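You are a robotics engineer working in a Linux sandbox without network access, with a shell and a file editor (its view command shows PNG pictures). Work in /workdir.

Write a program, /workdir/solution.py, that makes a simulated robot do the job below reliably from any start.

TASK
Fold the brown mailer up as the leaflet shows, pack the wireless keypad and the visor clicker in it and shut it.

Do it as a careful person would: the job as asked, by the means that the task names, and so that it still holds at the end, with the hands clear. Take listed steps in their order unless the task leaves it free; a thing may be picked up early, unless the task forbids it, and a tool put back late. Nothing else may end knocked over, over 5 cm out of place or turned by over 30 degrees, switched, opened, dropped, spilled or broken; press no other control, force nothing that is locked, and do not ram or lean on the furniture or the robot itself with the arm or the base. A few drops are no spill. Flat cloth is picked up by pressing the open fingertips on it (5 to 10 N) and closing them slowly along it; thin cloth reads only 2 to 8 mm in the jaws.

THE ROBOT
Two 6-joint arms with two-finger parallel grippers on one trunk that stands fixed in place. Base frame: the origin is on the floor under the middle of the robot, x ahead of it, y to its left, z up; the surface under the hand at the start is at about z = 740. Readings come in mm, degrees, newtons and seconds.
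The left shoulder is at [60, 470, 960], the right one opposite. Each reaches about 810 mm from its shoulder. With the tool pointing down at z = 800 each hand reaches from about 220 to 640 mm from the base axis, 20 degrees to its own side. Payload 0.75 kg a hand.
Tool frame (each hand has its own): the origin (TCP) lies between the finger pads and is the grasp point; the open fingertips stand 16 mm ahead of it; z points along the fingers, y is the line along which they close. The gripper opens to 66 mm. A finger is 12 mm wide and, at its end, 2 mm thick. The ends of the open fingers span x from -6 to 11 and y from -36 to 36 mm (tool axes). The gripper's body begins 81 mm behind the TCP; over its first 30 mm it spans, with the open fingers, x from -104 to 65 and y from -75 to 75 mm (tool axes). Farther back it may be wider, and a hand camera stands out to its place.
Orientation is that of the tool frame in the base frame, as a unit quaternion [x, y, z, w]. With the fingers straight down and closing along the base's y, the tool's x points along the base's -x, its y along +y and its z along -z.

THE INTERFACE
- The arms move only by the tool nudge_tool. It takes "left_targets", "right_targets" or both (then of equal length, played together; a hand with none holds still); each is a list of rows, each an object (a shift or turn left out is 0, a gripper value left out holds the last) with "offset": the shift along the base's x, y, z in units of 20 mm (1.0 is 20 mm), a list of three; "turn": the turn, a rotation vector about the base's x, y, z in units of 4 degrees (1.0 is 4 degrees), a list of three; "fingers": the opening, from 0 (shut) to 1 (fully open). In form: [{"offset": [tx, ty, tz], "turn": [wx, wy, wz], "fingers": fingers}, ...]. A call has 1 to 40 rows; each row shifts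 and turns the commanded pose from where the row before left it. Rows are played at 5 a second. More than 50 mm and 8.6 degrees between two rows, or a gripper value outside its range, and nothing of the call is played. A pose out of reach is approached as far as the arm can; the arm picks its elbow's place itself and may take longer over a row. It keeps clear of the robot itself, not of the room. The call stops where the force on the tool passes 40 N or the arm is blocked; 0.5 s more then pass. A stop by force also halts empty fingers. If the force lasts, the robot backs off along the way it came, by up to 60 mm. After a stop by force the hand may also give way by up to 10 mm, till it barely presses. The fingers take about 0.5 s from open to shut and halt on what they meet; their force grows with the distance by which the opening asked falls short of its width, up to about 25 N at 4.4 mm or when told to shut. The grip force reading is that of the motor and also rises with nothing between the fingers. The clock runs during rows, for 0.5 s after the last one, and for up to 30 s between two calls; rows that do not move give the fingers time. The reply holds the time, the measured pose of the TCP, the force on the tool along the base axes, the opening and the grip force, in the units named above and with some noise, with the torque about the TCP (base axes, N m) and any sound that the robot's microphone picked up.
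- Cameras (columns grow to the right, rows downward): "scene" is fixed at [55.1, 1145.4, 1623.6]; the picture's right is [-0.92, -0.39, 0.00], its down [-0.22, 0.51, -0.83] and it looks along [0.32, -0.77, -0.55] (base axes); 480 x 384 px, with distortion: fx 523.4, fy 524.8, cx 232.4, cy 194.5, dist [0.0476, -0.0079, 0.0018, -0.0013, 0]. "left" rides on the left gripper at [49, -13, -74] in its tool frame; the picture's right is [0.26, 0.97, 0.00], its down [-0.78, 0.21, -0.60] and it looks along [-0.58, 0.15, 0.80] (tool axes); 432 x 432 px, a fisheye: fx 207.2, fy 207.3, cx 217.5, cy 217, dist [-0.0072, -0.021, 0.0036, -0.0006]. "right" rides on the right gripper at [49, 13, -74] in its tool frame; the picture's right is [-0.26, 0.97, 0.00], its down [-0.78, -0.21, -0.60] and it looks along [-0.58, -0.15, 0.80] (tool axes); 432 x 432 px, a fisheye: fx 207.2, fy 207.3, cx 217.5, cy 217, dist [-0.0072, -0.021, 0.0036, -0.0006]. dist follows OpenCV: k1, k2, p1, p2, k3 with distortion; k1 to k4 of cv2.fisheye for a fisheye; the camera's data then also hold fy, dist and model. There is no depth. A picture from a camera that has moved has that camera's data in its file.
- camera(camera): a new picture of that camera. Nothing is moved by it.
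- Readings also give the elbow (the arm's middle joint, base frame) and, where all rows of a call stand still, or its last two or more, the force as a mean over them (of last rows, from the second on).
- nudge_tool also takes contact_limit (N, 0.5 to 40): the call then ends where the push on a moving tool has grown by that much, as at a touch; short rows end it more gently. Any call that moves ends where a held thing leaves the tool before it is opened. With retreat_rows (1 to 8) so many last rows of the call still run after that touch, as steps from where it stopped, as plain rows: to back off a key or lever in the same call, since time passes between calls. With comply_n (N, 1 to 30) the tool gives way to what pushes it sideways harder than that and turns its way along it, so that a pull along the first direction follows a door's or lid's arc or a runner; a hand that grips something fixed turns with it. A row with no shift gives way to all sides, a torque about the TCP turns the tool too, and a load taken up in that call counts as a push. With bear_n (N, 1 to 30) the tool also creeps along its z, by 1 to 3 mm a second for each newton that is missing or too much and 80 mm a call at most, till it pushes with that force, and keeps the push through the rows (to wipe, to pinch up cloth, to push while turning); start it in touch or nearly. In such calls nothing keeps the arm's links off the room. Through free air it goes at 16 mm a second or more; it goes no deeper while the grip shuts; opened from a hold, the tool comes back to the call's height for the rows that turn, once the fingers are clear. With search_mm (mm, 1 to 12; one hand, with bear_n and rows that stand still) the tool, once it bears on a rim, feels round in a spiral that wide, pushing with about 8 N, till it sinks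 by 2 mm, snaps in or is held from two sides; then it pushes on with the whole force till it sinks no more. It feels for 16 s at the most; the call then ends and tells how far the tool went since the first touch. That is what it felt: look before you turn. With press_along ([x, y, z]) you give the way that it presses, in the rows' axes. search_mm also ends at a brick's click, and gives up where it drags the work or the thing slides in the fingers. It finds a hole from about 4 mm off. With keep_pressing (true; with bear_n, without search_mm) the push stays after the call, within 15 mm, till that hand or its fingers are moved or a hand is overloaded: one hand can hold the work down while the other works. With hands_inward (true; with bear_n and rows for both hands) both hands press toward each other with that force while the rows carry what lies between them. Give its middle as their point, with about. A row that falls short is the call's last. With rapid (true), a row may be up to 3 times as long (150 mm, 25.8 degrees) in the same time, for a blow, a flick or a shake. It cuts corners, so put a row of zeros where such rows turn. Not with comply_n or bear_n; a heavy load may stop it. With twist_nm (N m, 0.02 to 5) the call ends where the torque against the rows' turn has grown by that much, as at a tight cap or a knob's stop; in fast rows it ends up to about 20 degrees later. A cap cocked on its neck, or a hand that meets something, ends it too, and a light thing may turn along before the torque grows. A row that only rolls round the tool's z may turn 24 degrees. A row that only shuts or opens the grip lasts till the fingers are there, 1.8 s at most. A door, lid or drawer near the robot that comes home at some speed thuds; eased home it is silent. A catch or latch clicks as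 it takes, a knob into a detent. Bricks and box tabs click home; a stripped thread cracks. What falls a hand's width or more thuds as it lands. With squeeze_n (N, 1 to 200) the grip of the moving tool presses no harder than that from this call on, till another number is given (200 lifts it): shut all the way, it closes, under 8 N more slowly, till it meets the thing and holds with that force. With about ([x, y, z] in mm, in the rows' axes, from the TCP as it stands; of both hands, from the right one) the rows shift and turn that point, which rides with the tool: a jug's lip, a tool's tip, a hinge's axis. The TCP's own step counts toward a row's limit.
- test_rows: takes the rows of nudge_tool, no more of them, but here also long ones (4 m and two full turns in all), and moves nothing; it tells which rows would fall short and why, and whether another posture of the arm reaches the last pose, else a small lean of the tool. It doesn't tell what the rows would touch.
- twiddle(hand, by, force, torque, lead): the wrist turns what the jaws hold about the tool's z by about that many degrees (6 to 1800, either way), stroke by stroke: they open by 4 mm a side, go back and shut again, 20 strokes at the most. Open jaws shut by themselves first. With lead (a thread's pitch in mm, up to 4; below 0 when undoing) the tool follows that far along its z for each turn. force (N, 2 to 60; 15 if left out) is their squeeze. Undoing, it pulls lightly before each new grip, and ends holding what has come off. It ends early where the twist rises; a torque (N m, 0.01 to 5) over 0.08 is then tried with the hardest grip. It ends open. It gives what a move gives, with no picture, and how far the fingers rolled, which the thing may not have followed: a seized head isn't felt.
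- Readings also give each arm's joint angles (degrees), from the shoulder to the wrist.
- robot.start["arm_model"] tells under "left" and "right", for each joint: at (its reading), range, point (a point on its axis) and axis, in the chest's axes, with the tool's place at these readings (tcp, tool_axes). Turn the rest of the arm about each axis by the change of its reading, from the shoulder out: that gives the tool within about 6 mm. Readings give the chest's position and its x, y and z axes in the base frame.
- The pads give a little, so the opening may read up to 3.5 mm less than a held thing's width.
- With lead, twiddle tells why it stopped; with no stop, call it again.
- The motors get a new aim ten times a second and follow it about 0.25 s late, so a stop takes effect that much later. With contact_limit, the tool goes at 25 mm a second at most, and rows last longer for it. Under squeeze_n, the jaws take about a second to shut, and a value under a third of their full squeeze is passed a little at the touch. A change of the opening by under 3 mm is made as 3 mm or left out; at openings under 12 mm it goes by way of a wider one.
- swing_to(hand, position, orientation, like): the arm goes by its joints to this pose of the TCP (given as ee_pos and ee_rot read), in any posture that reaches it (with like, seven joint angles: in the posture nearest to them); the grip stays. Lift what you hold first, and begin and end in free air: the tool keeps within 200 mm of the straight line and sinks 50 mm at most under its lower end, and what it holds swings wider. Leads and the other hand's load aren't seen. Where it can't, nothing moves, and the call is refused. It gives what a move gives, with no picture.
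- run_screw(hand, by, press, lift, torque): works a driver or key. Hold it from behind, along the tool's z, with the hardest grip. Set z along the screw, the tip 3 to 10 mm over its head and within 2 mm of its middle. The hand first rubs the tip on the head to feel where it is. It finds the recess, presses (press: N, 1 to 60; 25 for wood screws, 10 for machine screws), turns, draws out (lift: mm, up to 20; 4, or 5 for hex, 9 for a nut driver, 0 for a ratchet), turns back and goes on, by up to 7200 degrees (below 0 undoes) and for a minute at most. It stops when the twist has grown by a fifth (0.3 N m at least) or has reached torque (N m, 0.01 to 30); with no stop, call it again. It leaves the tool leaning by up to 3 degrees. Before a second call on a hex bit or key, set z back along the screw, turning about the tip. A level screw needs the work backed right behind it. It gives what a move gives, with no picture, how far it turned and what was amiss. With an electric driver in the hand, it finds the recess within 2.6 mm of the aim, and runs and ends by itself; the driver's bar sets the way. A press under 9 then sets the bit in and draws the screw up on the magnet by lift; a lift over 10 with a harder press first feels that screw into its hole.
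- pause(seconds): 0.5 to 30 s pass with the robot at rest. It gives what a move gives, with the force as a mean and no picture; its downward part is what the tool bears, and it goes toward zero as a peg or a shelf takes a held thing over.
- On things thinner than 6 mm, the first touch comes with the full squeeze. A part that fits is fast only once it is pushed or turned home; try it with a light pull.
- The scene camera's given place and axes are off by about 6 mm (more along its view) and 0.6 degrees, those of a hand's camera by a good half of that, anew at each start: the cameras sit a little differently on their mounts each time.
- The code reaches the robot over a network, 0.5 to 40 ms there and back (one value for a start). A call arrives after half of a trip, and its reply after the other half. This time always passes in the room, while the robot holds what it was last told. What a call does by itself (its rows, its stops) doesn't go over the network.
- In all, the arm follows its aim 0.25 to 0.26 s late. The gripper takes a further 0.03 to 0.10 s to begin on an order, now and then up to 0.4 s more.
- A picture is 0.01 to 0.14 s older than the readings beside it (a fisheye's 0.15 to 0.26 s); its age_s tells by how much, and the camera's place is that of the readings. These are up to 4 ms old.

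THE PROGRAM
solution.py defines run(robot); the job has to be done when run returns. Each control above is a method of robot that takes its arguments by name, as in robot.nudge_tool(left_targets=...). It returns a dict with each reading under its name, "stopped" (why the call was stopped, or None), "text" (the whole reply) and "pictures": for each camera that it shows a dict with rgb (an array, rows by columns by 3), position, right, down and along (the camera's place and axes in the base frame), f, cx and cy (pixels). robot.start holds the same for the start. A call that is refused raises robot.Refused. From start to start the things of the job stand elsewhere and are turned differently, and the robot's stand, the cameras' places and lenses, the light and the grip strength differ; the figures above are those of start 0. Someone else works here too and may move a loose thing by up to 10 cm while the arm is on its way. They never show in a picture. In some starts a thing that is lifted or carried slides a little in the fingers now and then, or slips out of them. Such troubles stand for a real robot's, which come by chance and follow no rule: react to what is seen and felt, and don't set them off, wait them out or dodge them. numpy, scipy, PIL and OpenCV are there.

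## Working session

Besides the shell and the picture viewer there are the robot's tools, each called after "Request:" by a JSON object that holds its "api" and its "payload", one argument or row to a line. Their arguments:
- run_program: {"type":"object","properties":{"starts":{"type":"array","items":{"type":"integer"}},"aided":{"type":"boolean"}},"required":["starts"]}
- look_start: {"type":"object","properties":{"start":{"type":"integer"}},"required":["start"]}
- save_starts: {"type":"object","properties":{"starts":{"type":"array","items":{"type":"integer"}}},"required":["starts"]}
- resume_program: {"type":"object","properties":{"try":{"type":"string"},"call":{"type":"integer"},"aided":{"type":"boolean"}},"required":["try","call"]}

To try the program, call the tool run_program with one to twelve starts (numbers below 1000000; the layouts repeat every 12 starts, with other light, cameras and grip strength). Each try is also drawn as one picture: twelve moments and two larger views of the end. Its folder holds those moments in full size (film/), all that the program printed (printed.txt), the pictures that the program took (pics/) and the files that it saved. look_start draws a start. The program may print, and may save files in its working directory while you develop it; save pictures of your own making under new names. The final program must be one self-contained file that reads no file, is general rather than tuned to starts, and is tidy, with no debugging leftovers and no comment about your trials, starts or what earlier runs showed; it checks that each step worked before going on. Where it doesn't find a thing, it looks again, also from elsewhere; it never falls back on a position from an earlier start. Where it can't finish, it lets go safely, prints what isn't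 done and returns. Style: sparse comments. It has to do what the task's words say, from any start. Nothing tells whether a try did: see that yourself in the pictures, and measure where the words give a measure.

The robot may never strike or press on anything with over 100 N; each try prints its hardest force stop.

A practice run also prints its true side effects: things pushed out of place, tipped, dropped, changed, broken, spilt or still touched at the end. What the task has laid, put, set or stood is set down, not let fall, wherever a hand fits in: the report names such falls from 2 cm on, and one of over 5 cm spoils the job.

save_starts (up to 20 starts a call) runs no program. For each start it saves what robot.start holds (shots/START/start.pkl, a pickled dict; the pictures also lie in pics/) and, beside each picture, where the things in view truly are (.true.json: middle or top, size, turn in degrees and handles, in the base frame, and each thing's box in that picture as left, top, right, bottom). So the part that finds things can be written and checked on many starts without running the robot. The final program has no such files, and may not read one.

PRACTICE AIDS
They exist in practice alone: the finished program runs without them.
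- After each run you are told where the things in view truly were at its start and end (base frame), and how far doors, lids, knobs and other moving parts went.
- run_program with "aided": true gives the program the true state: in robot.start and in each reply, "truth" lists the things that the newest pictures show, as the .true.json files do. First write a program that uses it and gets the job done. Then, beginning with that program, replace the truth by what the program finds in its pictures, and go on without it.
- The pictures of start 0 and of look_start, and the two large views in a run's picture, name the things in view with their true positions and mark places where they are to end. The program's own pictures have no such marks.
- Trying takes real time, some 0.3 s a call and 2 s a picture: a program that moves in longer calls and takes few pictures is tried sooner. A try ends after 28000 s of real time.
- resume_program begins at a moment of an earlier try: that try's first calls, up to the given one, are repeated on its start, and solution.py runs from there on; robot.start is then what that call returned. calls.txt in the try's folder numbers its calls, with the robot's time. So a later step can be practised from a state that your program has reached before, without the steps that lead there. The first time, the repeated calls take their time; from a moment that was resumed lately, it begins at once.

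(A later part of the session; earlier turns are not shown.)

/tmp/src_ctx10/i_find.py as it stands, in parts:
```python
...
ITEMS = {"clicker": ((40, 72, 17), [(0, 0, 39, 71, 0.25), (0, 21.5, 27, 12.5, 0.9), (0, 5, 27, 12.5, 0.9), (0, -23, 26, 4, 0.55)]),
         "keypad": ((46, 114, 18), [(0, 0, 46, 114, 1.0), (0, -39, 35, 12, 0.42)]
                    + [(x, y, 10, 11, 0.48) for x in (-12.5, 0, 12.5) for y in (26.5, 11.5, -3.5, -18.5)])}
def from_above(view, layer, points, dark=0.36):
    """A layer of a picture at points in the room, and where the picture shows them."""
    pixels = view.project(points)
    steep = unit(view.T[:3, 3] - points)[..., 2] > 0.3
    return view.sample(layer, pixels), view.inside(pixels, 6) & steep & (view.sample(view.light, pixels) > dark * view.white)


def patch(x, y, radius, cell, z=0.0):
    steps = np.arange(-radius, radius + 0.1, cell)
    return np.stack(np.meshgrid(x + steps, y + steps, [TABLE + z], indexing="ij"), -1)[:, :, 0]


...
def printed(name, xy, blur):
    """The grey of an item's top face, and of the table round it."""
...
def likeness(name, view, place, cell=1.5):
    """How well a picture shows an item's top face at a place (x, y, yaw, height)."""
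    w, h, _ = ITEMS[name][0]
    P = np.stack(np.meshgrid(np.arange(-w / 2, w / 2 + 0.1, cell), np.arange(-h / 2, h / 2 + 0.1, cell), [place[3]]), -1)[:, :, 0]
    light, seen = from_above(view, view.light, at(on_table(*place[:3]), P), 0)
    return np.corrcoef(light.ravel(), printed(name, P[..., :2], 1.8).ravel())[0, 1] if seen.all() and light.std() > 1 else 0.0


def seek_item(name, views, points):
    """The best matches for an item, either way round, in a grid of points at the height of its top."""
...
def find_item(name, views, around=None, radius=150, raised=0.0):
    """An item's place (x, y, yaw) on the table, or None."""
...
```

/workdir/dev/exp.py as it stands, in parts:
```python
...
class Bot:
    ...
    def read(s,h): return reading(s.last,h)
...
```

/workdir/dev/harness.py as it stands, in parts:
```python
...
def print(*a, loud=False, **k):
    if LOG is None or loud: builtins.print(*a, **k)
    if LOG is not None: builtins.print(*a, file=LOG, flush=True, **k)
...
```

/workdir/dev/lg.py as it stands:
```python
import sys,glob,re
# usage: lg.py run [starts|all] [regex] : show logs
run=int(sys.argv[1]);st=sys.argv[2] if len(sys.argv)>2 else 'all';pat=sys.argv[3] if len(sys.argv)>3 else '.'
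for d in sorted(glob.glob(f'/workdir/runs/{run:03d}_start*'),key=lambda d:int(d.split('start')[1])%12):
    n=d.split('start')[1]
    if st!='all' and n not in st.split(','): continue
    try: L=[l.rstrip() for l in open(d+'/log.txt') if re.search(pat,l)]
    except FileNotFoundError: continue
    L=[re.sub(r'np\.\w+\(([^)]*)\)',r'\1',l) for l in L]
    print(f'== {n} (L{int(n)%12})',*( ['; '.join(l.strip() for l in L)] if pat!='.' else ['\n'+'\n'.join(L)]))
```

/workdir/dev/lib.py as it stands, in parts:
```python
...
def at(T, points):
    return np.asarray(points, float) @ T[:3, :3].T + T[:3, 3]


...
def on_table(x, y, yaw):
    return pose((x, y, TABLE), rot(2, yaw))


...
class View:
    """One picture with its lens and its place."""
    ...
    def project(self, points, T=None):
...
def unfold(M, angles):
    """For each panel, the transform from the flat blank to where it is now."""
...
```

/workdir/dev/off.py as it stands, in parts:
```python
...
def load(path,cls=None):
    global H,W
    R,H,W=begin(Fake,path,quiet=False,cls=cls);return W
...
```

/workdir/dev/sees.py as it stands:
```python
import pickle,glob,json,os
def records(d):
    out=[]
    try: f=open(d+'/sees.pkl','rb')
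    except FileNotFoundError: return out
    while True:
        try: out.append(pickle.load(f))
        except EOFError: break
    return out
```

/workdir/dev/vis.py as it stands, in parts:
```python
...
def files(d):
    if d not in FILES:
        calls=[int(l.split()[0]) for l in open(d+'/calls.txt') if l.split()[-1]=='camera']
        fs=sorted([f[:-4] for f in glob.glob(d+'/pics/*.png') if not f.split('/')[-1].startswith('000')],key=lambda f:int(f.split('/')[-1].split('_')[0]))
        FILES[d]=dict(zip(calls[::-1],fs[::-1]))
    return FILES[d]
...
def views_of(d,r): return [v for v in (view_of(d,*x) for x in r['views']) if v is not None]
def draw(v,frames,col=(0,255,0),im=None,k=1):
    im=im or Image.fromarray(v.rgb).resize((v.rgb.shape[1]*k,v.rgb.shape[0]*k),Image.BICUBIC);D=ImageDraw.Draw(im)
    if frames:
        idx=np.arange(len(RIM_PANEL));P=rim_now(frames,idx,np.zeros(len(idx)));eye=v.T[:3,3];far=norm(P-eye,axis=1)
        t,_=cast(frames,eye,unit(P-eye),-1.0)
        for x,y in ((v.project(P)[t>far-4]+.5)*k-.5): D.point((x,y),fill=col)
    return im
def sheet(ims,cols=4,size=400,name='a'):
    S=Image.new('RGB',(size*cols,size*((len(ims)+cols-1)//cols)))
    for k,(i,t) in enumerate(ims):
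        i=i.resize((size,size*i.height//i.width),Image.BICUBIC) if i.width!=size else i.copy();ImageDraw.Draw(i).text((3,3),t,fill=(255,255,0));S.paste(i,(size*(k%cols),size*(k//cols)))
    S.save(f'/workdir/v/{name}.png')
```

```bash
cd /workdir; cat src/i_find.py | sed -n '60,148p'; cat dev/pp.py; ls runs/066_start80/pics | wc -l; cat > /tmp/a.py <<'E'
exec(open('/workdir/dev/vis.py').read())
d='/workdir/runs/066_start80'
F=files(d); ns=[n for n in F if 912<=n<=944]; print(sorted(ns))
sheet([(Image.open(F[n]+'.png').convert('RGB'),str(n)) for n in sorted(ns)[:4]],4,400)
E
timeout 100 python3 /tmp/a.py
```

```text
    return -np.max([depth_in(outline, xy) for _, _, _, outline in PANELS.values()], 0)


def find_table(views, M):
    """The outline of the table top, and the place of the leaflet that takes a bite out of it."""
    away, tints, seens = off_blank(M, GRID), [], []
    for view in views:
        tint, seen = from_above(view, np.log(view.smooth + 5) @ np.float32([1, -1.5, 0.5]), GRID)
        ring = seen & (away > 12) & (away < 60)
        if ring.sum() > 200:
            tints.append(tint - np.median(tint[ring]))
            seens.append(seen)
    tint, count = middle_value(tints, seens)
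    free = cv2.morphologyEx(((np.abs(tint) < 0.026) & (count > 0)).astype(np.uint8), cv2.MORPH_OPEN, np.ones((5, 5)))
    labels = cv2.connectedComponents(free)[1]
    free = np.isin(labels, labels[(away < 30) & (labels > 0)])
    corners = GRID[free][:, :2]
    outline = corners[ConvexHull(corners).vertices]
    free |= away < 10
    bite = ~free & (depth_in(outline, GRID[..., :2]) > 12)
    best, window = (-np.inf, None), patch(0, 0, 260, CELL)
    for yaw in np.arange(-180, 0, 1.5):
        out = (np.abs(window @ rot(2, yaw))[..., :2] - LEAFLET.high[:2]).max(-1)
        score = correlate(bite, out < 0) + correlate(free, np.where(out < 0, -1.0, out < 20))
        i, j = np.unravel_index(score.argmax(), score.shape)
        best = max(best, (score[i, j], (GRID_X[i], GRID_Y[j], yaw)))
    return outline, on_table(*best[1])


def weigh(view, table, things):
    """Marks in a half-size picture what must be card and what cannot be. The robot is dark, and counts as neither."""
    pixels = np.stack(np.meshgrid(*[np.arange(0, n, 2) for n in view.light.shape[::-1]]), -1)
    eye, rays = view.T[:3, 3], view.rays(pixels)
    ground = eye + rays * (TABLE - eye[2]) / np.minimum(rays[..., 2:], -1e-6)
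    brown = np.clip((view.warm[::2, ::2] - view.neutral - 0.06) / 0.025, -1, 1)
    lit = cv2.erode(np.uint8(view.light > 0.36 * view.white), np.ones((3, 3)))[::2, ::2]
    view.evidence = np.where(brown > 0, depth_in(table, ground[..., :2]) > 0, lit) * brown * view.inside(pixels)
    for solid, T in things:
        hidden = cv2.fillConvexPoly(np.zeros(brown.shape), cv2.convexHull(np.int32(view.project(at(T, solid.points)) / 2)), 1)
        view.evidence[(hidden > 0) & ((brown > 0) | (solid is not ROUND_LEAFLET))] = 0


def printed(name, xy, blur):
    """The grey of an item's top face, and of the table round it."""
    grey = np.full(xy.shape[:-1], 0.6)
    for x, y, w, h, tone in ITEMS[name][1]:
        share = np.clip(0.5 - (np.abs(xy - (x, y)) - (w / 2, h / 2)) / (2 * blur), 0, 1).prod(-1)
        grey += share * (tone - grey)
    return grey


def likeness(name, view, place, cell=1.5):
    """How well a picture shows an item's top face at a place (x, y, yaw, height)."""
    w, h, _ = ITEMS[name][0]
    P = np.stack(np.meshgrid(np.arange(-w / 2, w / 2 + 0.1, cell), np.arange(-h / 2, h / 2 + 0.1, cell), [place[3]]), -1)[:, :, 0]
    light, seen = from_above(view, view.light, at(on_table(*place[:3]), P), 0)
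    return np.corrcoef(light.ravel(), printed(name, P[..., :2], 1.8).ravel())[0, 1] if seen.all() and light.std() > 1 else 0.0


def seek_item(name, views, points):
    """The best matches for an item, either way round, in a grid of points at the height of its top."""
    cell, (w, h, _) = points[1, 0, 0] - points[0, 0, 0], ITEMS[name][0]
    layers, seens = zip(*[from_above(view, view.light / view.white, points, 0.12) for view in views])
    light, count = middle_value(layers, seens)
    found, window = [], patch(0, 0, 72, cell)
    for yaw in range(-180, 180, 8):
        xy = (window @ rot(2, yaw))[..., :2]
        mask = (np.abs(xy) < (w / 2 + 6, h / 2 + 6)).all(-1)
        kernel = printed(name, xy, cell)
        kernel = unit(((kernel - kernel[mask].mean()) * mask).ravel()).reshape(mask.shape)
        spread = correlate(light ** 2, mask) - correlate(light, mask) ** 2 / mask.sum()
        score = correlate(light, kernel) / np.sqrt(np.abs(spread) + 1e-3 * mask.sum()) * (count > 0)
        i, j = np.unravel_index(score.argmax(), score.shape)
        found.append((score[i, j], (*points[i, j, :2], yaw)))
    best = max(found)[1]
    return best, max(f for f in found if abs(wrap(f[1][2] - best[2])) > 90)[1]


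def find_item(name, views, around=None, radius=150, raised=0.0):
    """An item's place (x, y, yaw) on the table, or None."""
    z, fits = ITEMS[name][0][2] + raised, []
    for first in seek_item(name, views, GRID + z * UP if around is None else patch(*around[:2], radius, 2.5, z)):
        scores = np.array([likeness(name, view, (*first, z), 3) for view in views])
        best = [views[k] for k in np.argsort(-scores)[:3] if scores[k] >= min(0.8 * scores.max(), scores.max())]
        fits.append(minimize(lambda x: -np.mean([likeness(name, view, (*x, z)) for view in best]), first, method="Nelder-Mead",
                             options={"initial_simplex": first + 3 * np.tri(4, 3, -1), "xatol": 0.2, "fatol": 0.002}))
    fit = min(fits, key=lambda fit: fit.fun)
    print('item', name, fit.x, [float(round(-f.fun, 2)) for f in fits])  # DEV
    return fit.x if -fit.fun > (0.55 if raised else 0.72) else None
import sys,glob
from PIL import Image,ImageDraw
# pp.py run start name... : side by side
d=glob.glob(f'/workdir/runs/{int(sys.argv[1]):03d}_start{sys.argv[2]}')[0]
fs=[f for n in sys.argv[3:] for f in sorted(glob.glob(f'{d}/pics/{n}*.png'))]
cols=min(len(fs),4);S=Image.new('RGB',(480*cols,432*((len(fs)+cols-1)//cols)))
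for k,f in enumerate(fs):
    i=Image.open(f).convert('RGB');ImageDraw.Draw(i).text((3,3),f.split('/')[-1],fill=(255,255,0));S.paste(i,(480*(k%cols),432*(k//cols)))
S.save('/workdir/v/a.png')
882
[916, 920, 921, 923, 924, 926, 927, 929, 930, 934, 935, 937, 938, 940, 941, 943, 944]
```

View /workdir/v/a.png

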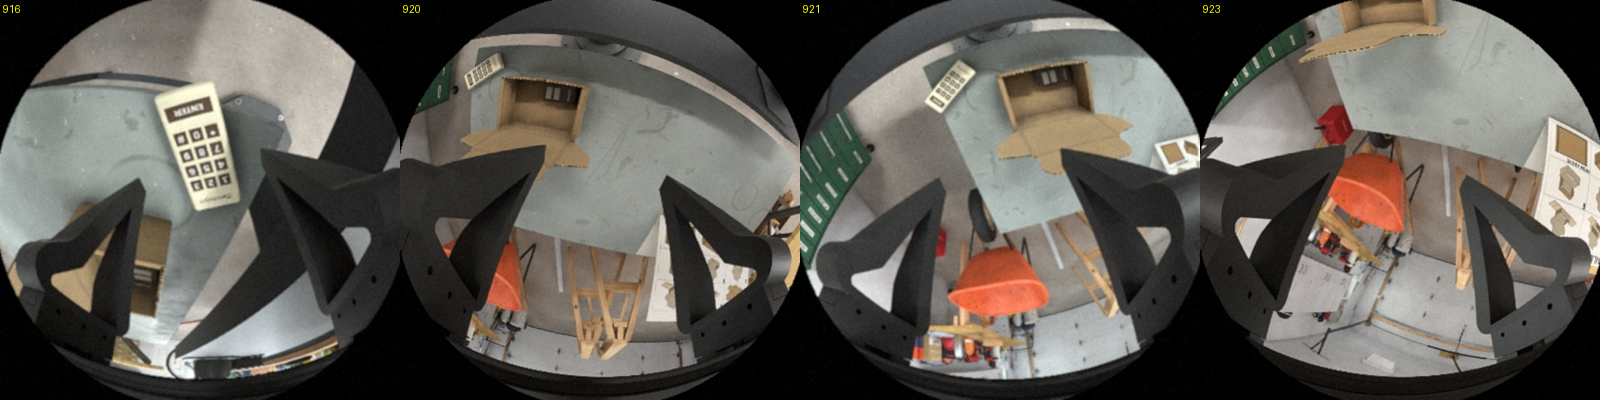

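```bash
cd /workdir; sed -n '1,30p' src/i_find.py; grep -n "ITEMS = " -A12 src/*.py | head -30; cat > /tmp/a.py <<'E'
exec(open('/workdir/dev/vis.py').read())
d='/workdir/runs/066_start80'
C=pickle.load(open(d+'/m/911.pkl','rb')); R=records(d); print(R[-1]['items'])
p=json.load(open(files(d)[916]+'.json'));p['rgb']=np.array(Image.open(files(d)[916]+'.png').convert('RGB'));v=View(p)
x=find_item('keypad',[v],(268,-189)); 
def top(name,v,place):
    w,h,_=ITEMS[name][0]
    P=np.stack(np.meshgrid(np.arange(-w/2-8,w/2+8,.4),np.arange(-h/2-8,h/2+8,.4),[place[3]]),-1)[:,:,0]
    l,_=from_above(v,v.light,at(on_table(*place[:3]),P),0); return np.hstack([l/l.max(),printed(name,P[...,:2],1.8)/1.2])
ims=[]
first=seek_item('keypad',[v],patch(268,-189,150,2.5,18))[0]
for z in (10,18,26):
    f=minimize(lambda x:-likeness('keypad',v,(*x,z)),first,method='Nelder-Mead',options={"initial_simplex": first + 3 * np.tri(4, 3, -1)}); print(z,f.x,f.fun)
    ims.append((Image.fromarray(np.uint8(np.clip(top('keypad',v,(*f.x,z)),0,1)*255)).convert('RGB'),str(z)))
sheet(ims,3,340)
E
timeout 100 python3 /tmp/a.py
```

```text
# ------------------------------------------------ finding things on the table

CELL = 4.0
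GRID_X, GRID_Y = np.arange(40, 1100, CELL), np.arange(-720, 900, CELL)
GRID = np.stack(np.meshgrid(GRID_X, GRID_Y, [TABLE], indexing="ij"), -1)[:, :, 0]
LEAFLET = Solid((0, -210, 210, -97, 97), (265, -210, 210, -3, 3), step=20.0)
ROUND_LEAFLET = Solid((0, -218, 218, -105, 105), (273, -218, 218, -9, 9), step=20.0)

# Size, and the print on the top face as patches of (x, y, width, length, grey).
ITEMS = {"clicker": ((40, 72, 17), [(0, 0, 39, 71, 0.25), (0, 21.5, 27, 12.5, 0.9), (0, 5, 27, 12.5, 0.9), (0, -23, 26, 4, 0.55)]),
         "keypad": ((46, 114, 18), [(0, 0, 46, 114, 1.0), (0, -39, 35, 12, 0.42)]
                    + [(x, y, 10, 11, 0.48) for x in (-12.5, 0, 12.5) for y in (26.5, 11.5, -3.5, -18.5)])}


def from_above(view, layer, points, dark=0.36):
    """A layer of a picture at points in the room, and where the picture shows them."""
    pixels = view.project(points)
    steep = unit(view.T[:3, 3] - points)[..., 2] > 0.3
    return view.sample(layer, pixels), view.inside(pixels, 6) & steep & (view.sample(view.light, pixels) > dark * view.white)


def patch(x, y, radius, cell, z=0.0):
    steps = np.arange(-radius, radius + 0.1, cell)
    return np.stack(np.meshgrid(x + steps, y + steps, [TABLE + z], indexing="ij"), -1)[:, :, 0]


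def correlate(image, kernel):
    return cv2.filter2D(image.astype(np.float32), -1, kernel.astype(np.float32), borderType=cv2.BORDER_CONSTANT)
src/i_find.py:12:ITEMS = {"clicker": ((40, 72, 17), [(0, 0, 39, 71, 0.25), (0, 21.5, 27, 12.5, 0.9), (0, 5, 27, 12.5, 0.9), (0, -23, 26, 4, 0.55)]),
src/i_find.py-13-         "keypad": ((46, 114, 18), [(0, 0, 46, 114, 1.0), (0, -39, 35, 12, 0.42)]
src/i_find.py-14-                    + [(x, y, 10, 11, 0.48) for x in (-12.5, 0, 12.5) for y in (26.5, 11.5, -3.5, -18.5)])}
src/i_find.py-15-
src/i_find.py-16-
src/i_find.py-17-def from_above(view, layer, points, dark=0.36):
src/i_find.py-18-    """A layer of a picture at points in the room, and where the picture shows them."""
src/i_find.py-19-    pixels = view.project(points)
src/i_find.py-20-    steep = unit(view.T[:3, 3] - points)[..., 2] > 0.3
src/i_find.py-21-    return view.sample(layer, pixels), view.inside(pixels, 6) & steep & (view.sample(view.light, pixels) > dark * view.white)
src/i_find.py-22-
src/i_find.py-23-
src/i_find.py-24-def patch(x, y, radius, cell, z=0.0):
{'wireless keypad': {'name': 'wireless keypad', 'centre': [268.0, -191.0, 749.0], 'size': [46.0, 114.0, 18.0], 'yaw': 30.0, 'tilt': 0, 'foot_top_z': [740.0, 758.0], 'call': 1262}, 'visor clicker': {'name': 'visor clicker', 'centre': [308.0, 21.0, 751.0], 'size': [40.0, 72.0, 17.0], 'yaw': -178.0, 'tilt': 0, 'foot_top_z': [743.0, 760.0], 'call': 1262}}
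item keypad [ 267.5 -193.6   29.4] [0.69, 0.39]
10 [ 266.8 -191.    29.2] -0.5407100603015357
18 [ 267.6 -193.6   29.4] -0.6927187442239002
26 [ 268.4 -196.4   29.5] -0.5360779380624232
```

View /workdir/v/a.png

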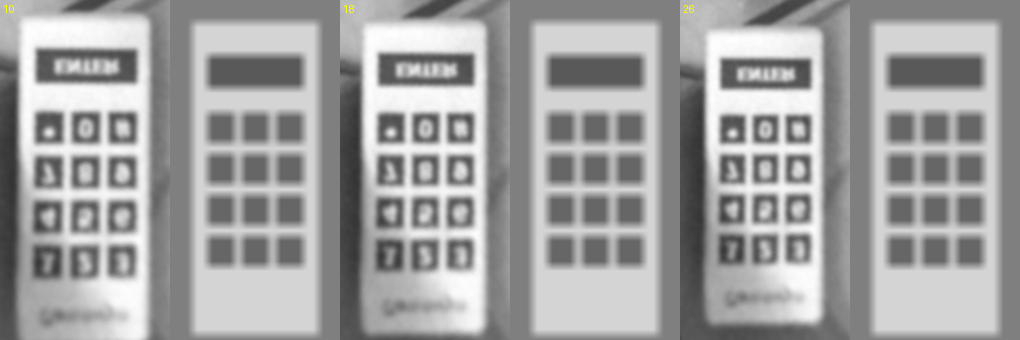

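```bash
cd /workdir; cat src/c_fit.py; for d in runs/066_start*; do grep -B1 CORRECTED $d/log.txt | grep -v -E 'CORRECTED|^--' | sed "s/^/${d#*start} /; s/: .*| saw/ saw/" | grep -v -E '(inner|top)=[0-9]+/[0-9]+' | cut -c1-170; done; echo; for d in runs/066_start*; do grep FIT $d/log.txt | sed "s/^/${d#*start} /; s/: .*| saw.*FIT/ FIT/" | tr '\n' ';'; done | cut -c1-2500
```

```text
# ------------------------------------------------- fitting it to pictures

def rim_now(frames, index, lift):
    F = np.array([frames[name] for name in PANELS])[RIM_PANEL[index]]
    return np.einsum("nij,nj->ni", F[:, :3, :3], RIM_POINT[index] + lift[:, None] * UP) + F[:, :3, 3]


def contours(view, frames):
    """The rim samples that hide something: number, face, pixel, outward way in the picture, and whether they hide card."""
    index, eye = np.arange(len(RIM_PANEL)), view.T[:3, 3]
    R = np.array([frames[name][:3, :3] for name in PANELS])[RIM_PANEL]
    P = rim_now(frames, index, np.zeros(len(index)))
    out, face = np.einsum("nij,nj->ni", R, RIM_OUT), R[:, :, 2]
    sight = unit(P - eye)
    across = unit(np.cross(sight, np.cross(face, out)))
    across *= np.sign((across * out).sum(1))[:, None]
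    lift = CARD / 2 * np.sign((across * face).sum(1))
    P = P + lift[:, None] * face
    far = norm(P - eye, axis=1)
    beside = unit(P + across * (3.5 * far / view.focus[0] + 1.5)[:, None] - eye)
    pixel = view.project(P)
    along = unit(view.project(P + 0.5 * np.cross(face, out)) - pixel)
    way = along[:, ::-1] * (1, -1)
    way *= np.sign(((view.project(P + 0.5 * across) - pixel) * way).sum(1))[:, None]
    behind = cast(frames, eye, beside)[0] - far
    ok = (behind > 14) & view.inside(pixel, 5) & (np.abs((sight * face).sum(1)) > 0.15)
    return index[ok], lift[ok], pixel[ok], way[ok], np.isfinite(behind[ok])


def match_edges(view, frames, reach, inner=False):
    """Seeks the step from brown to not brown near each contour sample; against card, a step in brightness will do."""
    index, lift, pixel, way, on_card = contours(view, frames)
    steps = np.arange(-reach - 2, reach + 2.1, 0.5)
    line = pixel[:, None] + way[:, None] * steps[:, None]
    warm, light = view.sample(view.warm, line), view.sample(view.light, line)
    brown = warm > view.neutral + 0.06
    lit = view.inside(line) & (light > np.where(brown, 0.12, 0.36) * view.white)
    shade = 0.3 * np.log(light + 0.1 * view.white)
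    slope = np.where(on_card[:, None], np.abs(shade[:, 3:-5] - shade[:, 5:-3]), warm[:, 3:-5] - warm[:, 5:-3])
    step = np.where(on_card[:, None], 2.5 * slope * brown[:, :-8] * brown[:, 8:] * inner, warm[:, :-8] - warm[:, 8:])
    step = (step > 0.045) & lit[:, :-8] & lit[:, 8:]
    k = np.clip((step * slope * (1 - 0.4 * (steps[4:-4] / reach) ** 2)).argmax(1), 1, slope.shape[1] - 2)
    i = np.arange(len(k))
    a, b, c = slope[i, k - 1], slope[i, k], slope[i, k + 1]
    offset = steps[k + 4] + 0.25 * np.clip((a - c) / np.minimum(a - 2 * b + c, -1e-9), -1, 1)
    ok = step[i, k]
    seen = lit[:, len(steps) // 2 - 4] & lit[:, len(steps) // 2 + 4] & (inner | ~on_card)
    return index[ok], lift[ok], (pixel + way * offset[:, None])[ok], way[ok], int(seen.sum())


def locate_camera(view, frames, reach=28):
    """Moves the view's camera till the mailer's outline fits. Returns the number and share of samples that do."""
    for r in [r for r in (28, 20, 12, 6) if r <= reach] + [3, 2]:
        index, lift, found, way, seen = match_edges(view, frames, r)
        if len(index) < 40:
            return 0, 0.0
        P = rim_now(frames, index, lift)
        fit = least_squares(lambda x: ((view.project(P, view.T @ small(x)) - found) * way).sum(1),
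                            np.zeros(6), loss="cauchy", f_scale=max(0.5, r / 6), max_nfev=12)
        view.T = view.T @ small(fit.x)
    good = np.abs(fit.fun) < 1
    view.matches = index[good], lift[good], found[good], way[good]
    return int(good.sum()), good.sum() / max(seen, 1)


# A state is the mailer's x, y and yaw, followed by the angles of its creases.

def hangs_on(panel, crease):
    return panel == crease or panel != "floor" and hangs_on(PANELS[panel][0], crease)


TURNS_WITH = np.array([[hangs_on(panel, crease) for crease in CREASES] for panel in PANELS])
LEAST = np.array([-np.inf] * 3 + [-70 if "ear" in name else -3 for name in CREASES])
OUTLINES = [np.c_[P, np.full(len(P), CARD / 2)] for P in (np.linspace(o, np.roll(o, -1, 0), 1 + 12 // len(o), False, axis=1).reshape(-1, 2)
                                                           for _, _, _, o in PANELS.values())]


def state_frames(x):
    return unfold(on_table(*x[:3]), dict(zip(CREASES, x[3:])))


def refine(views, x, prior, spread, reaches):
    """Fits a state to the edges in views. Returns it with the number of samples that fit and of those in sight."""
    for reach in reaches:
        frames, rows, misses, seen = state_frames(x), [], [], 0
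        hinges = np.array([x[:3] * (1, 1, 0)] + [at(frames[name], PANELS[name][1]) for name in CREASES])
        axes = np.radians([UP] + [frames[name][:3, :3] @ np.cross(PANELS[name][2], UP) for name in CREASES])
        for view in views:
            index, lift, found, way, count = match_edges(view, frames, reach, reach < 7)
            P = rim_now(frames, index, lift)
            miss = ((view.project(P + np.tri(4, 3, -1)[:, None] * (1 - np.tri(4, 3, -2))[:, None]) - found) * way).sum(2)
            slope = (miss[1:] - miss[0]).T
            turns = np.einsum("ni,nki->nk", slope, np.cross(axes, P[:, None] - hinges))
            rows.append(np.c_[slope[:, :2], turns[:, 0], turns[:, 1:] * TURNS_WITH[RIM_PANEL[index]]])
            misses.append(miss[0])
            seen += count
        J, miss, step = np.vstack(rows), np.concatenate(misses), np.zeros(len(x))
        for _ in range(5):
            weight = 0.25 / (1 + ((miss + J @ step) / max(0.8, reach / 4)) ** 2)
            step = -np.linalg.solve(J.T * weight @ J + np.diag(spread ** -2.0), J.T * weight @ miss + (x - prior) / spread ** 2)
        x = np.maximum(x + step, LEAST)
    return x, int((np.abs(miss + J @ step) < 1.5).sum()), seen


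def agreement(views, x):
    """How much of what is brown a state covers, less what it covers that is plainly not."""
    frames = state_frames(x)
    P, total = np.vstack([at(frames[name], outline) for name, outline in zip(PANELS, OUTLINES)]), 0.0
    for view in views:
        cover = np.zeros(view.evidence.shape, np.uint8)
        for outline in np.split(np.int32(8 * view.project(P)), np.cumsum([len(o) for o in OUTLINES])[:-1]):
            cv2.fillPoly(cover, [outline], 1, shift=4)
        total += view.evidence[cover > 0].sum()
    return total


def scan(views, x, prior, spread, which):
    """Tries the whole likely range of some of a state's numbers, one after the other."""
    for k in which:
        values = np.r_[x[k], prior[k] + spread[k] * np.linspace(-2.5, 2.5, 19)]
        trials = np.tile(x, (len(values), 1))
        trials[:, k] = np.maximum(values, LEAST[k])
        x = max(trials, key=lambda t: agreement(views, t) - 8 * ((t[k] - prior[k]) / spread[k]) ** 2)
    return x


def fit_mailer(views, prior, spread):
    """The state that fits views best, starting from a guess, and the share of edge samples that it explains."""
    wide = [k for k in range(3, len(prior)) if spread[k] > 7]
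    starts = [prior, scan(views, prior, prior, spread, [0, 1, 2] * 2 * bool(spread[0] > 7) + wide + [0, 1, 2] + wide)]
    fits = [refine(views, x, prior, spread, (12, 8, 5, 3, 2)) for x in starts]
    x, good, seen = max(fits, key=lambda fit: agreement(views, fit[0]) + 3 * fit[1])
    return x, good / max(seen, 60)
73 [1722] shut saw lid=20 tuck=91 0.68 OFF lid=20/10 tuck=91/65 
73 [1860] shut saw lid=24 tuck=93 0.68 OFF lid=24/9 tuck=93/65 
73 [1987] shut saw lid=92 tuck=79 0.65 OFF back=83/89 lid=92/9 tuck=79/65 
73 [2119] shut saw lid=20 tuck=95 0.69 OFF lid=20/9 tuck=95/66 Lwing=68/73 
73 [2250] shut saw lid=26 tuck=99 0.66 OFF lid=26/9 tuck=99/66 
74 [1216] shut saw lid=27 tuck=103 0.66 OFF lid=27/10 tuck=103/63 
74 [1349] shut saw lid=27 tuck=106 0.64 OFF lid=27/10 tuck=106/65 Lwing=78/71 
74 [1485] shut saw lid=28 tuck=104 0.64 OFF lid=28/10 tuck=104/65 Lwing=71/66 
74 [1617] shut saw lid=27 tuck=106 0.66 OFF lid=27/10 tuck=106/65 
74 [1760] shut saw lid=28 tuck=106 0.65 OFF lid=28/10 tuck=106/65 
74 [1891] shut saw lid=31 tuck=99 0.63 OFF lid=31/10 tuck=99/65 
76 [1177] shut saw lid=86 tuck=89 0.73 OFF lid=86/9 tuck=89/66 
76 [1309] shut saw lid=124 tuck=108 0.67 OFF Lwing=73/68 lid=124/9 tuck=108/65 
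76 [1450] shut saw lid=124 tuck=106 0.68 OFF Lwing=76/68 lid=124/9 tuck=106/66 
76 [1595] shut saw lid=121 tuck=95 0.67 OFF Lwing=76/68 lid=121/10 tuck=95/66 
77 [1257] shut saw lid=86 tuck=88 0.83 OFF lid=86/9 Lwing=81/70 tuck=88/63 
77 [1392] shut saw lid=103 tuck=76 0.82 OFF lid=103/9 tuck=76/66 
77 [1523] shut saw lid=85 tuck=86 0.74 OFF lid=85/9 tuck=86/67 
77 [1648] shut saw lid=85 tuck=89 0.81 OFF lid=85/9 tuck=89/67 
77 [1773] shut saw lid=87 tuck=87 0.78 OFF lid=87/9 tuck=87/67 
77 [1901] shut saw lid=85 tuck=89 0.78 OFF lid=85/9 tuck=89/67 

73 [1591] recover FIT [0.9 5. ] -3.8;77 [778] raise_side FIT [4.3 2.3] 1.4;77 [798] recover FIT [ 3.6 -1.7] 0.2;77 [845] hold_middle FIT [4.8 0.3] 0.7;78 [661] side_wall FIT [-651.9  343.5] -44.4;83 [689] recover FIT [-7.1 -0. ] 0.3;83 [738] hold_middle FIT [3.5 1.3] 0.8;83 [759] recover FIT [-6. -1.] 0.7;83 [805] hold_middle FIT [4.1 0.4] 0.6;83 [1377] move_to FIT [-3.7  3.6] -0.5;83 [1380] shut FIT [-3.7  3.6] -0.5;83 [1430] shut FIT [-6.3  4.5] 0.5;
```

```bash
cd /workdir; cat > /tmp/a.py <<'E'
exec(open('/workdir/dev/vt.py').read().split("if __name__")[0])
ims=[]
for s,n in ((83,1265),(81,1191)):
    d=f'/workdir/runs/066_start{s}'
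    r=[r for r in records(d) if r['n']==n][0]
    for v in views_of(d,r):
        im=draw(v,unfold(*r['got']),k=2); c=v.project(at(r['trueM'],(0,0,40)))*2; h=250 if v.camera!='scene' else 130
        ims.append((im.crop((c[0]-h,c[1]-h,c[0]+h,c[1]+h)),f'{s} {v.camera}'))
sheet(ims,4,420)
E
timeout 100 python3 /tmp/a.py
```

```text
(no output)
```

View /workdir/v/a.png

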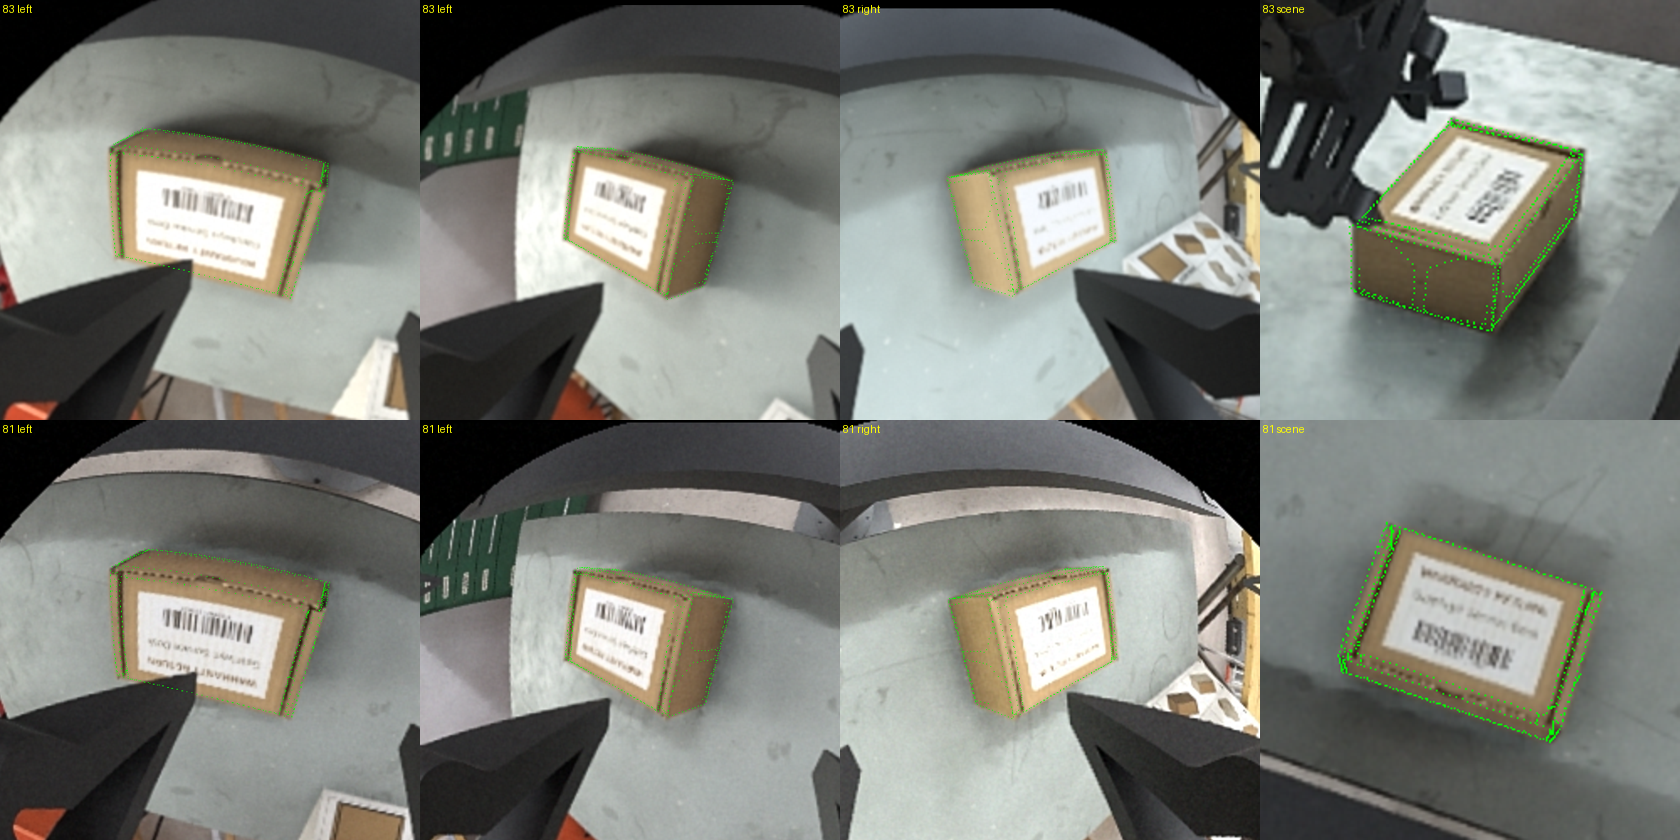

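```bash
cd /workdir; for d in runs/066_start*; do for n in $(grep 'passed its limit\|blocked' $d/log.txt | grep ODD | sed 's/.*\[\([0-9]*\)\] ODD.*/\1/' | head -3); do echo "== ${d#*start} $n $(grep "\[$n\] ODD" $d/log.txt | cut -c1-60)"; grep -B2 "^$n " $d/forces.txt | sed 's/ w [0-9.]*//g; s/  */ /g' | cut -c1-175; done; done 2>&1 | head -60; python3 dev/lg.py 66 83 | sed -n '/MARK 6 /,/MARK 7 /p' | cut -c1-150 | head -24
```

```text
== 72 182   [182] ODD stopped in row 4 (right hand): the force on the 
180 290 nudge r [389.6 111.2 758.9] F [-0.7 3. 21.3] 22 | [ 331. -130.1 759.6] F [-4.6 -6.2 12.8] 15 touch>follow>run>send>play
181 291 nudge r [389.6 111.2 758.9] F [-0.7 2.4 19.7] 20 | [ 330.8 -130. 759.5] F [-2.2 -1.1 23. ] 23 slide>bear>press>send>play
182 292 nudge lr [388.8 109.4 759.1] F [-2.1 -0.4 5.3] 6 | [ 346.8 -133.9 759.7] F [3.8 0.1 2.2] 4 make_room>slide>run>send>play
== 73 1579   [1579] ODD stopped (right hand): the force on the tool pas
1575 2236 nudge r [465.2 5.4 795.1] F [-0.6 0.3 0.1] 1 | [350.6 -9.1 846.3] F [-0.3 -7.4 37.4] 38 trace>go>run>send>play
1576 2237 nudge r [465.2 5.4 795.1] F [-0.8 0. 0.5] 1 | [351.2 -8.8 846. ] F [ 6. -1.4 39.3] 40 trace>go>run>send>play
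1579 2237 pause [465.2 5.4 795.1] F [ 1. 1.3 -0.3] 2 | [351.4 -8.6 847.3] F [0. 0.9 5.4] 5 attempt>shut>close>wait>wait
== 76 1713   [1713] ODD stopped in row 3 (left hand): the force on the 
1711 2512 nudge l [295.7 -26.6 842. ] F [ 5.2 0.9 37.4] 38 | [399.5 -47. 789. ] F [ 0.1 -0.1 0.1] 0 trace>go>run>send>play
1712 2513 nudge l [294.7 -26.7 842.3] F [ 3.9 3.7 36.8] 37 | [399.5 -47. 789. ] F [0.4 0.2 0.6] 1 trace>go>run>send>play
1713 2514 nudge l [296.7 -27.6 842.2] F [-0.8 0. 4.8] 5 | [399.4 -47. 789. ] F [ 0.1 0.5 -0.7] 1 trace>go>run>send>play
== 77 786   [786] ODD stopped in row 29 (left hand): the force on the 
784 1233 nudge l [401. 128.5 807.9] F [ 1.3 -0.9 -3.9] 4 | [374.6 -50.6 757.2] F [-1.1 -1. 27.2] 27 curl_side>reach>settle>send>play
785 1234 nudge l [401.9 128.8 807.9] F [ 1.7 -1. -1.9] 3 | [374.6 -50.6 757.2] F [-1.4 -1.3 26.4] 26 curl_side>reach>settle>send>play
786 1240 nudge l [401.8 53.2 830.2] F [2.7 0. 1.4] 3 | [377.6 -53. 757.6] F [-2. -3.6 3.9] 6 curl_side>go>run>send>play
== 79 259   [259] ODD stopped in row 9 (left hand): the force on the t
257 429 nudge r [349.9 -76.4 756.3] F [ 0.5 -3.3 21.6] 22 | [ 414.4 -112.4 784.8] F [-1.4 -3.9 2.1] 5 back_wall>go>run>send>play
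258 432 nudge r [349.8 -76.4 756.2] F [-1.2 -1.2 22.4] 22 | [ 406. -110.8 779.5] F [10.8 2.3 -3.2] 11 back_wall>go>run>send>play
259 434 nudge r [350.7 -74.9 758.2] F [-1.1 1.5 -0.2] 2 | [ 384.8 -109.6 775.2] F [-1.9 -0.4 0.5] 2 back_wall>go>run>send>play
== 83 677   [677] ODD stopped in row 30 (left hand): the force on the 
675 1096 nudge l [381.6 134.9 805.5] F [-1.3 -0.5 -3.6] 4 | [365.6 -49.6 756.9] F [ 1.3 -0.2 23.6] 24 curl_side>reach>settle>send>play
676 1096 nudge l [381.7 134.5 805.9] F [-2.2 1.7 -0.7] 3 | [365.6 -49.6 756.9] F [ 1.3 -0.3 23.9] 24 curl_side>reach>settle>send>play
677 1103 nudge l [383.1 60.9 823.6] F [ 1.6 -0.3 1.3] 2 | [368.3 -52.4 757.2] F [0.6 0.4 4.9] 5 curl_side>go>run>send>play
== 83 747   [747] ODD stopped in row 27 (left hand): the force on the 
745 1200 nudge l [371.4 130.9 812. ] F [-0.6 0. 2.1] 2 | [364.3 -46.1 756.7] F [-1.4 -0.6 27.4] 27 curl_side>reach>settle>send>play
746 1201 nudge l [370.7 131.7 811.4] F [-0.3 -0.6 -0.8] 1 | [364.3 -46.1 756.7] F [-0.1 -1.1 28.8] 29 curl_side>reach>settle>send>play
747 1207 nudge l [373.1 64.2 824. ] F [2.1 0.1 0.8] 2 | [366.6 -48.3 757.1] F [1.2 0. 5.3] 5 curl_side>go>run>send>play
== 83 812   [812] ODD stopped in row 27 (left hand): the force on the 
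810 1301 nudge l [370.6 130.4 811.7] F [-0.8 0. -2.6] 3 | [361.4 -45.8 757.2] F [ 5. 4.4 23.9] 25 curl_side>reach>settle>send>play
811 1301 nudge l [370.6 130.4 811.8] F [-1.1 -0.3 -1. ] 2 | [361.4 -45.8 757.2] F [ 4.6 4.8 24.1] 25 curl_side>reach>settle>send>play
812 1307 nudge l [374.5 61.4 826. ] F [3.7 0.3 0.9] 4 | [363.7 -49. 757.3] F [-2.4 -4.2 4.5] 7 curl_side>go>run>send>play
MARK 6 call 584 t 958 cpu 46
[598] hold_middle: box=380,-23,-91 Rtop=94 | saw  0.75
  hook z 1.5 in 0.4 up -1.7 6.0
[616] lift:  | saw Louter=-0 Ltop=0 Linner=-1 0.76
  hook z 1.2 in 1.1 up -1.1 6.0
[631] lift: Louter=1 | saw Louter=-1 Ltop=1 Linner=0 0.71
  hook z 1.0 in 1.5 up -0.9 6.0
[651] lift: back=89 Lbe=84 Louter=13 | saw Louter=11 Ltop=1 Linner=-0 0.79
  choose left (10, 90) 18.4
[669] raise_side: box=380,-24,-91 front=89 Lbe=86 Lfe=87 Linner=1 Louter=49 Ltop=4 Rtop=93 | saw Louter=42 Ltop=12 Linner=8 0.80 OFF Louter=42/49
  choose left (10, 90) 18.1
  [677] ODD stopped in row 30 (left hand): the force on the tool passed its limit at 40 N (the readings are from after the stop); the commanded pose i
Trying to roll the left side wall in: a hand is blocked
   ^ at 677 ['side_wall', 'curl_side', 'go', 'run', 'send', 'play', 'lose_track']
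[680] failed: box=384,-27,-93 Lbe=92 Lfe=92 Linner=-1 Louter=90 Ltop=42 | l tip [79.4  3.5 74.4] aim [79.4  3.5 74.4] F [-0.3  1.6  1.3] w 0.0
[689] recover: box=384,-36,-91 Lbe=88 Lfe=88 Louter=69 Ltop=29 | saw Louter=75 Ltop=8 Linner=19 back=8 0.56 OFF Router=81/90 Linner=19/-1 back=8/89 Lt
  CORRECTED
[701] recover: box=383,-38,-91 Lbe=86 Lfe=87 Linner=-2 Louter=51 Ltop=25 | saw Louter=51 Ltop=19 Linner=5 back=88 0.80
[720] move_to: box=375,-20,-89 Lfe=86 Louter=50 Rinner=87 Rtop=92 | saw  0.77
[738] hold_middle: box=375,-19,-89 | saw  0.83  FIT [3.5 1.3] 0.8
  [747] ODD stopped in row 27 (left hand): the force on the tool passed its limit at 40 N (the readings are from after the stop); the commanded pose i
Trying to roll the left side wall in: a hand is blocked
   ^ at 747 ['side_wall', 'curl_side', 'go', 'run', 'send', 'play', 'lose_track']
[750] failed: box=379,-22,-91 Lbe=90 Lfe=90 Louter=90 Ltop=44 | l tip [78.2 -0.3 75.3] aim [78.2 -0.3 75.3] F [0.1 2.1 0.8] w 0.0
```

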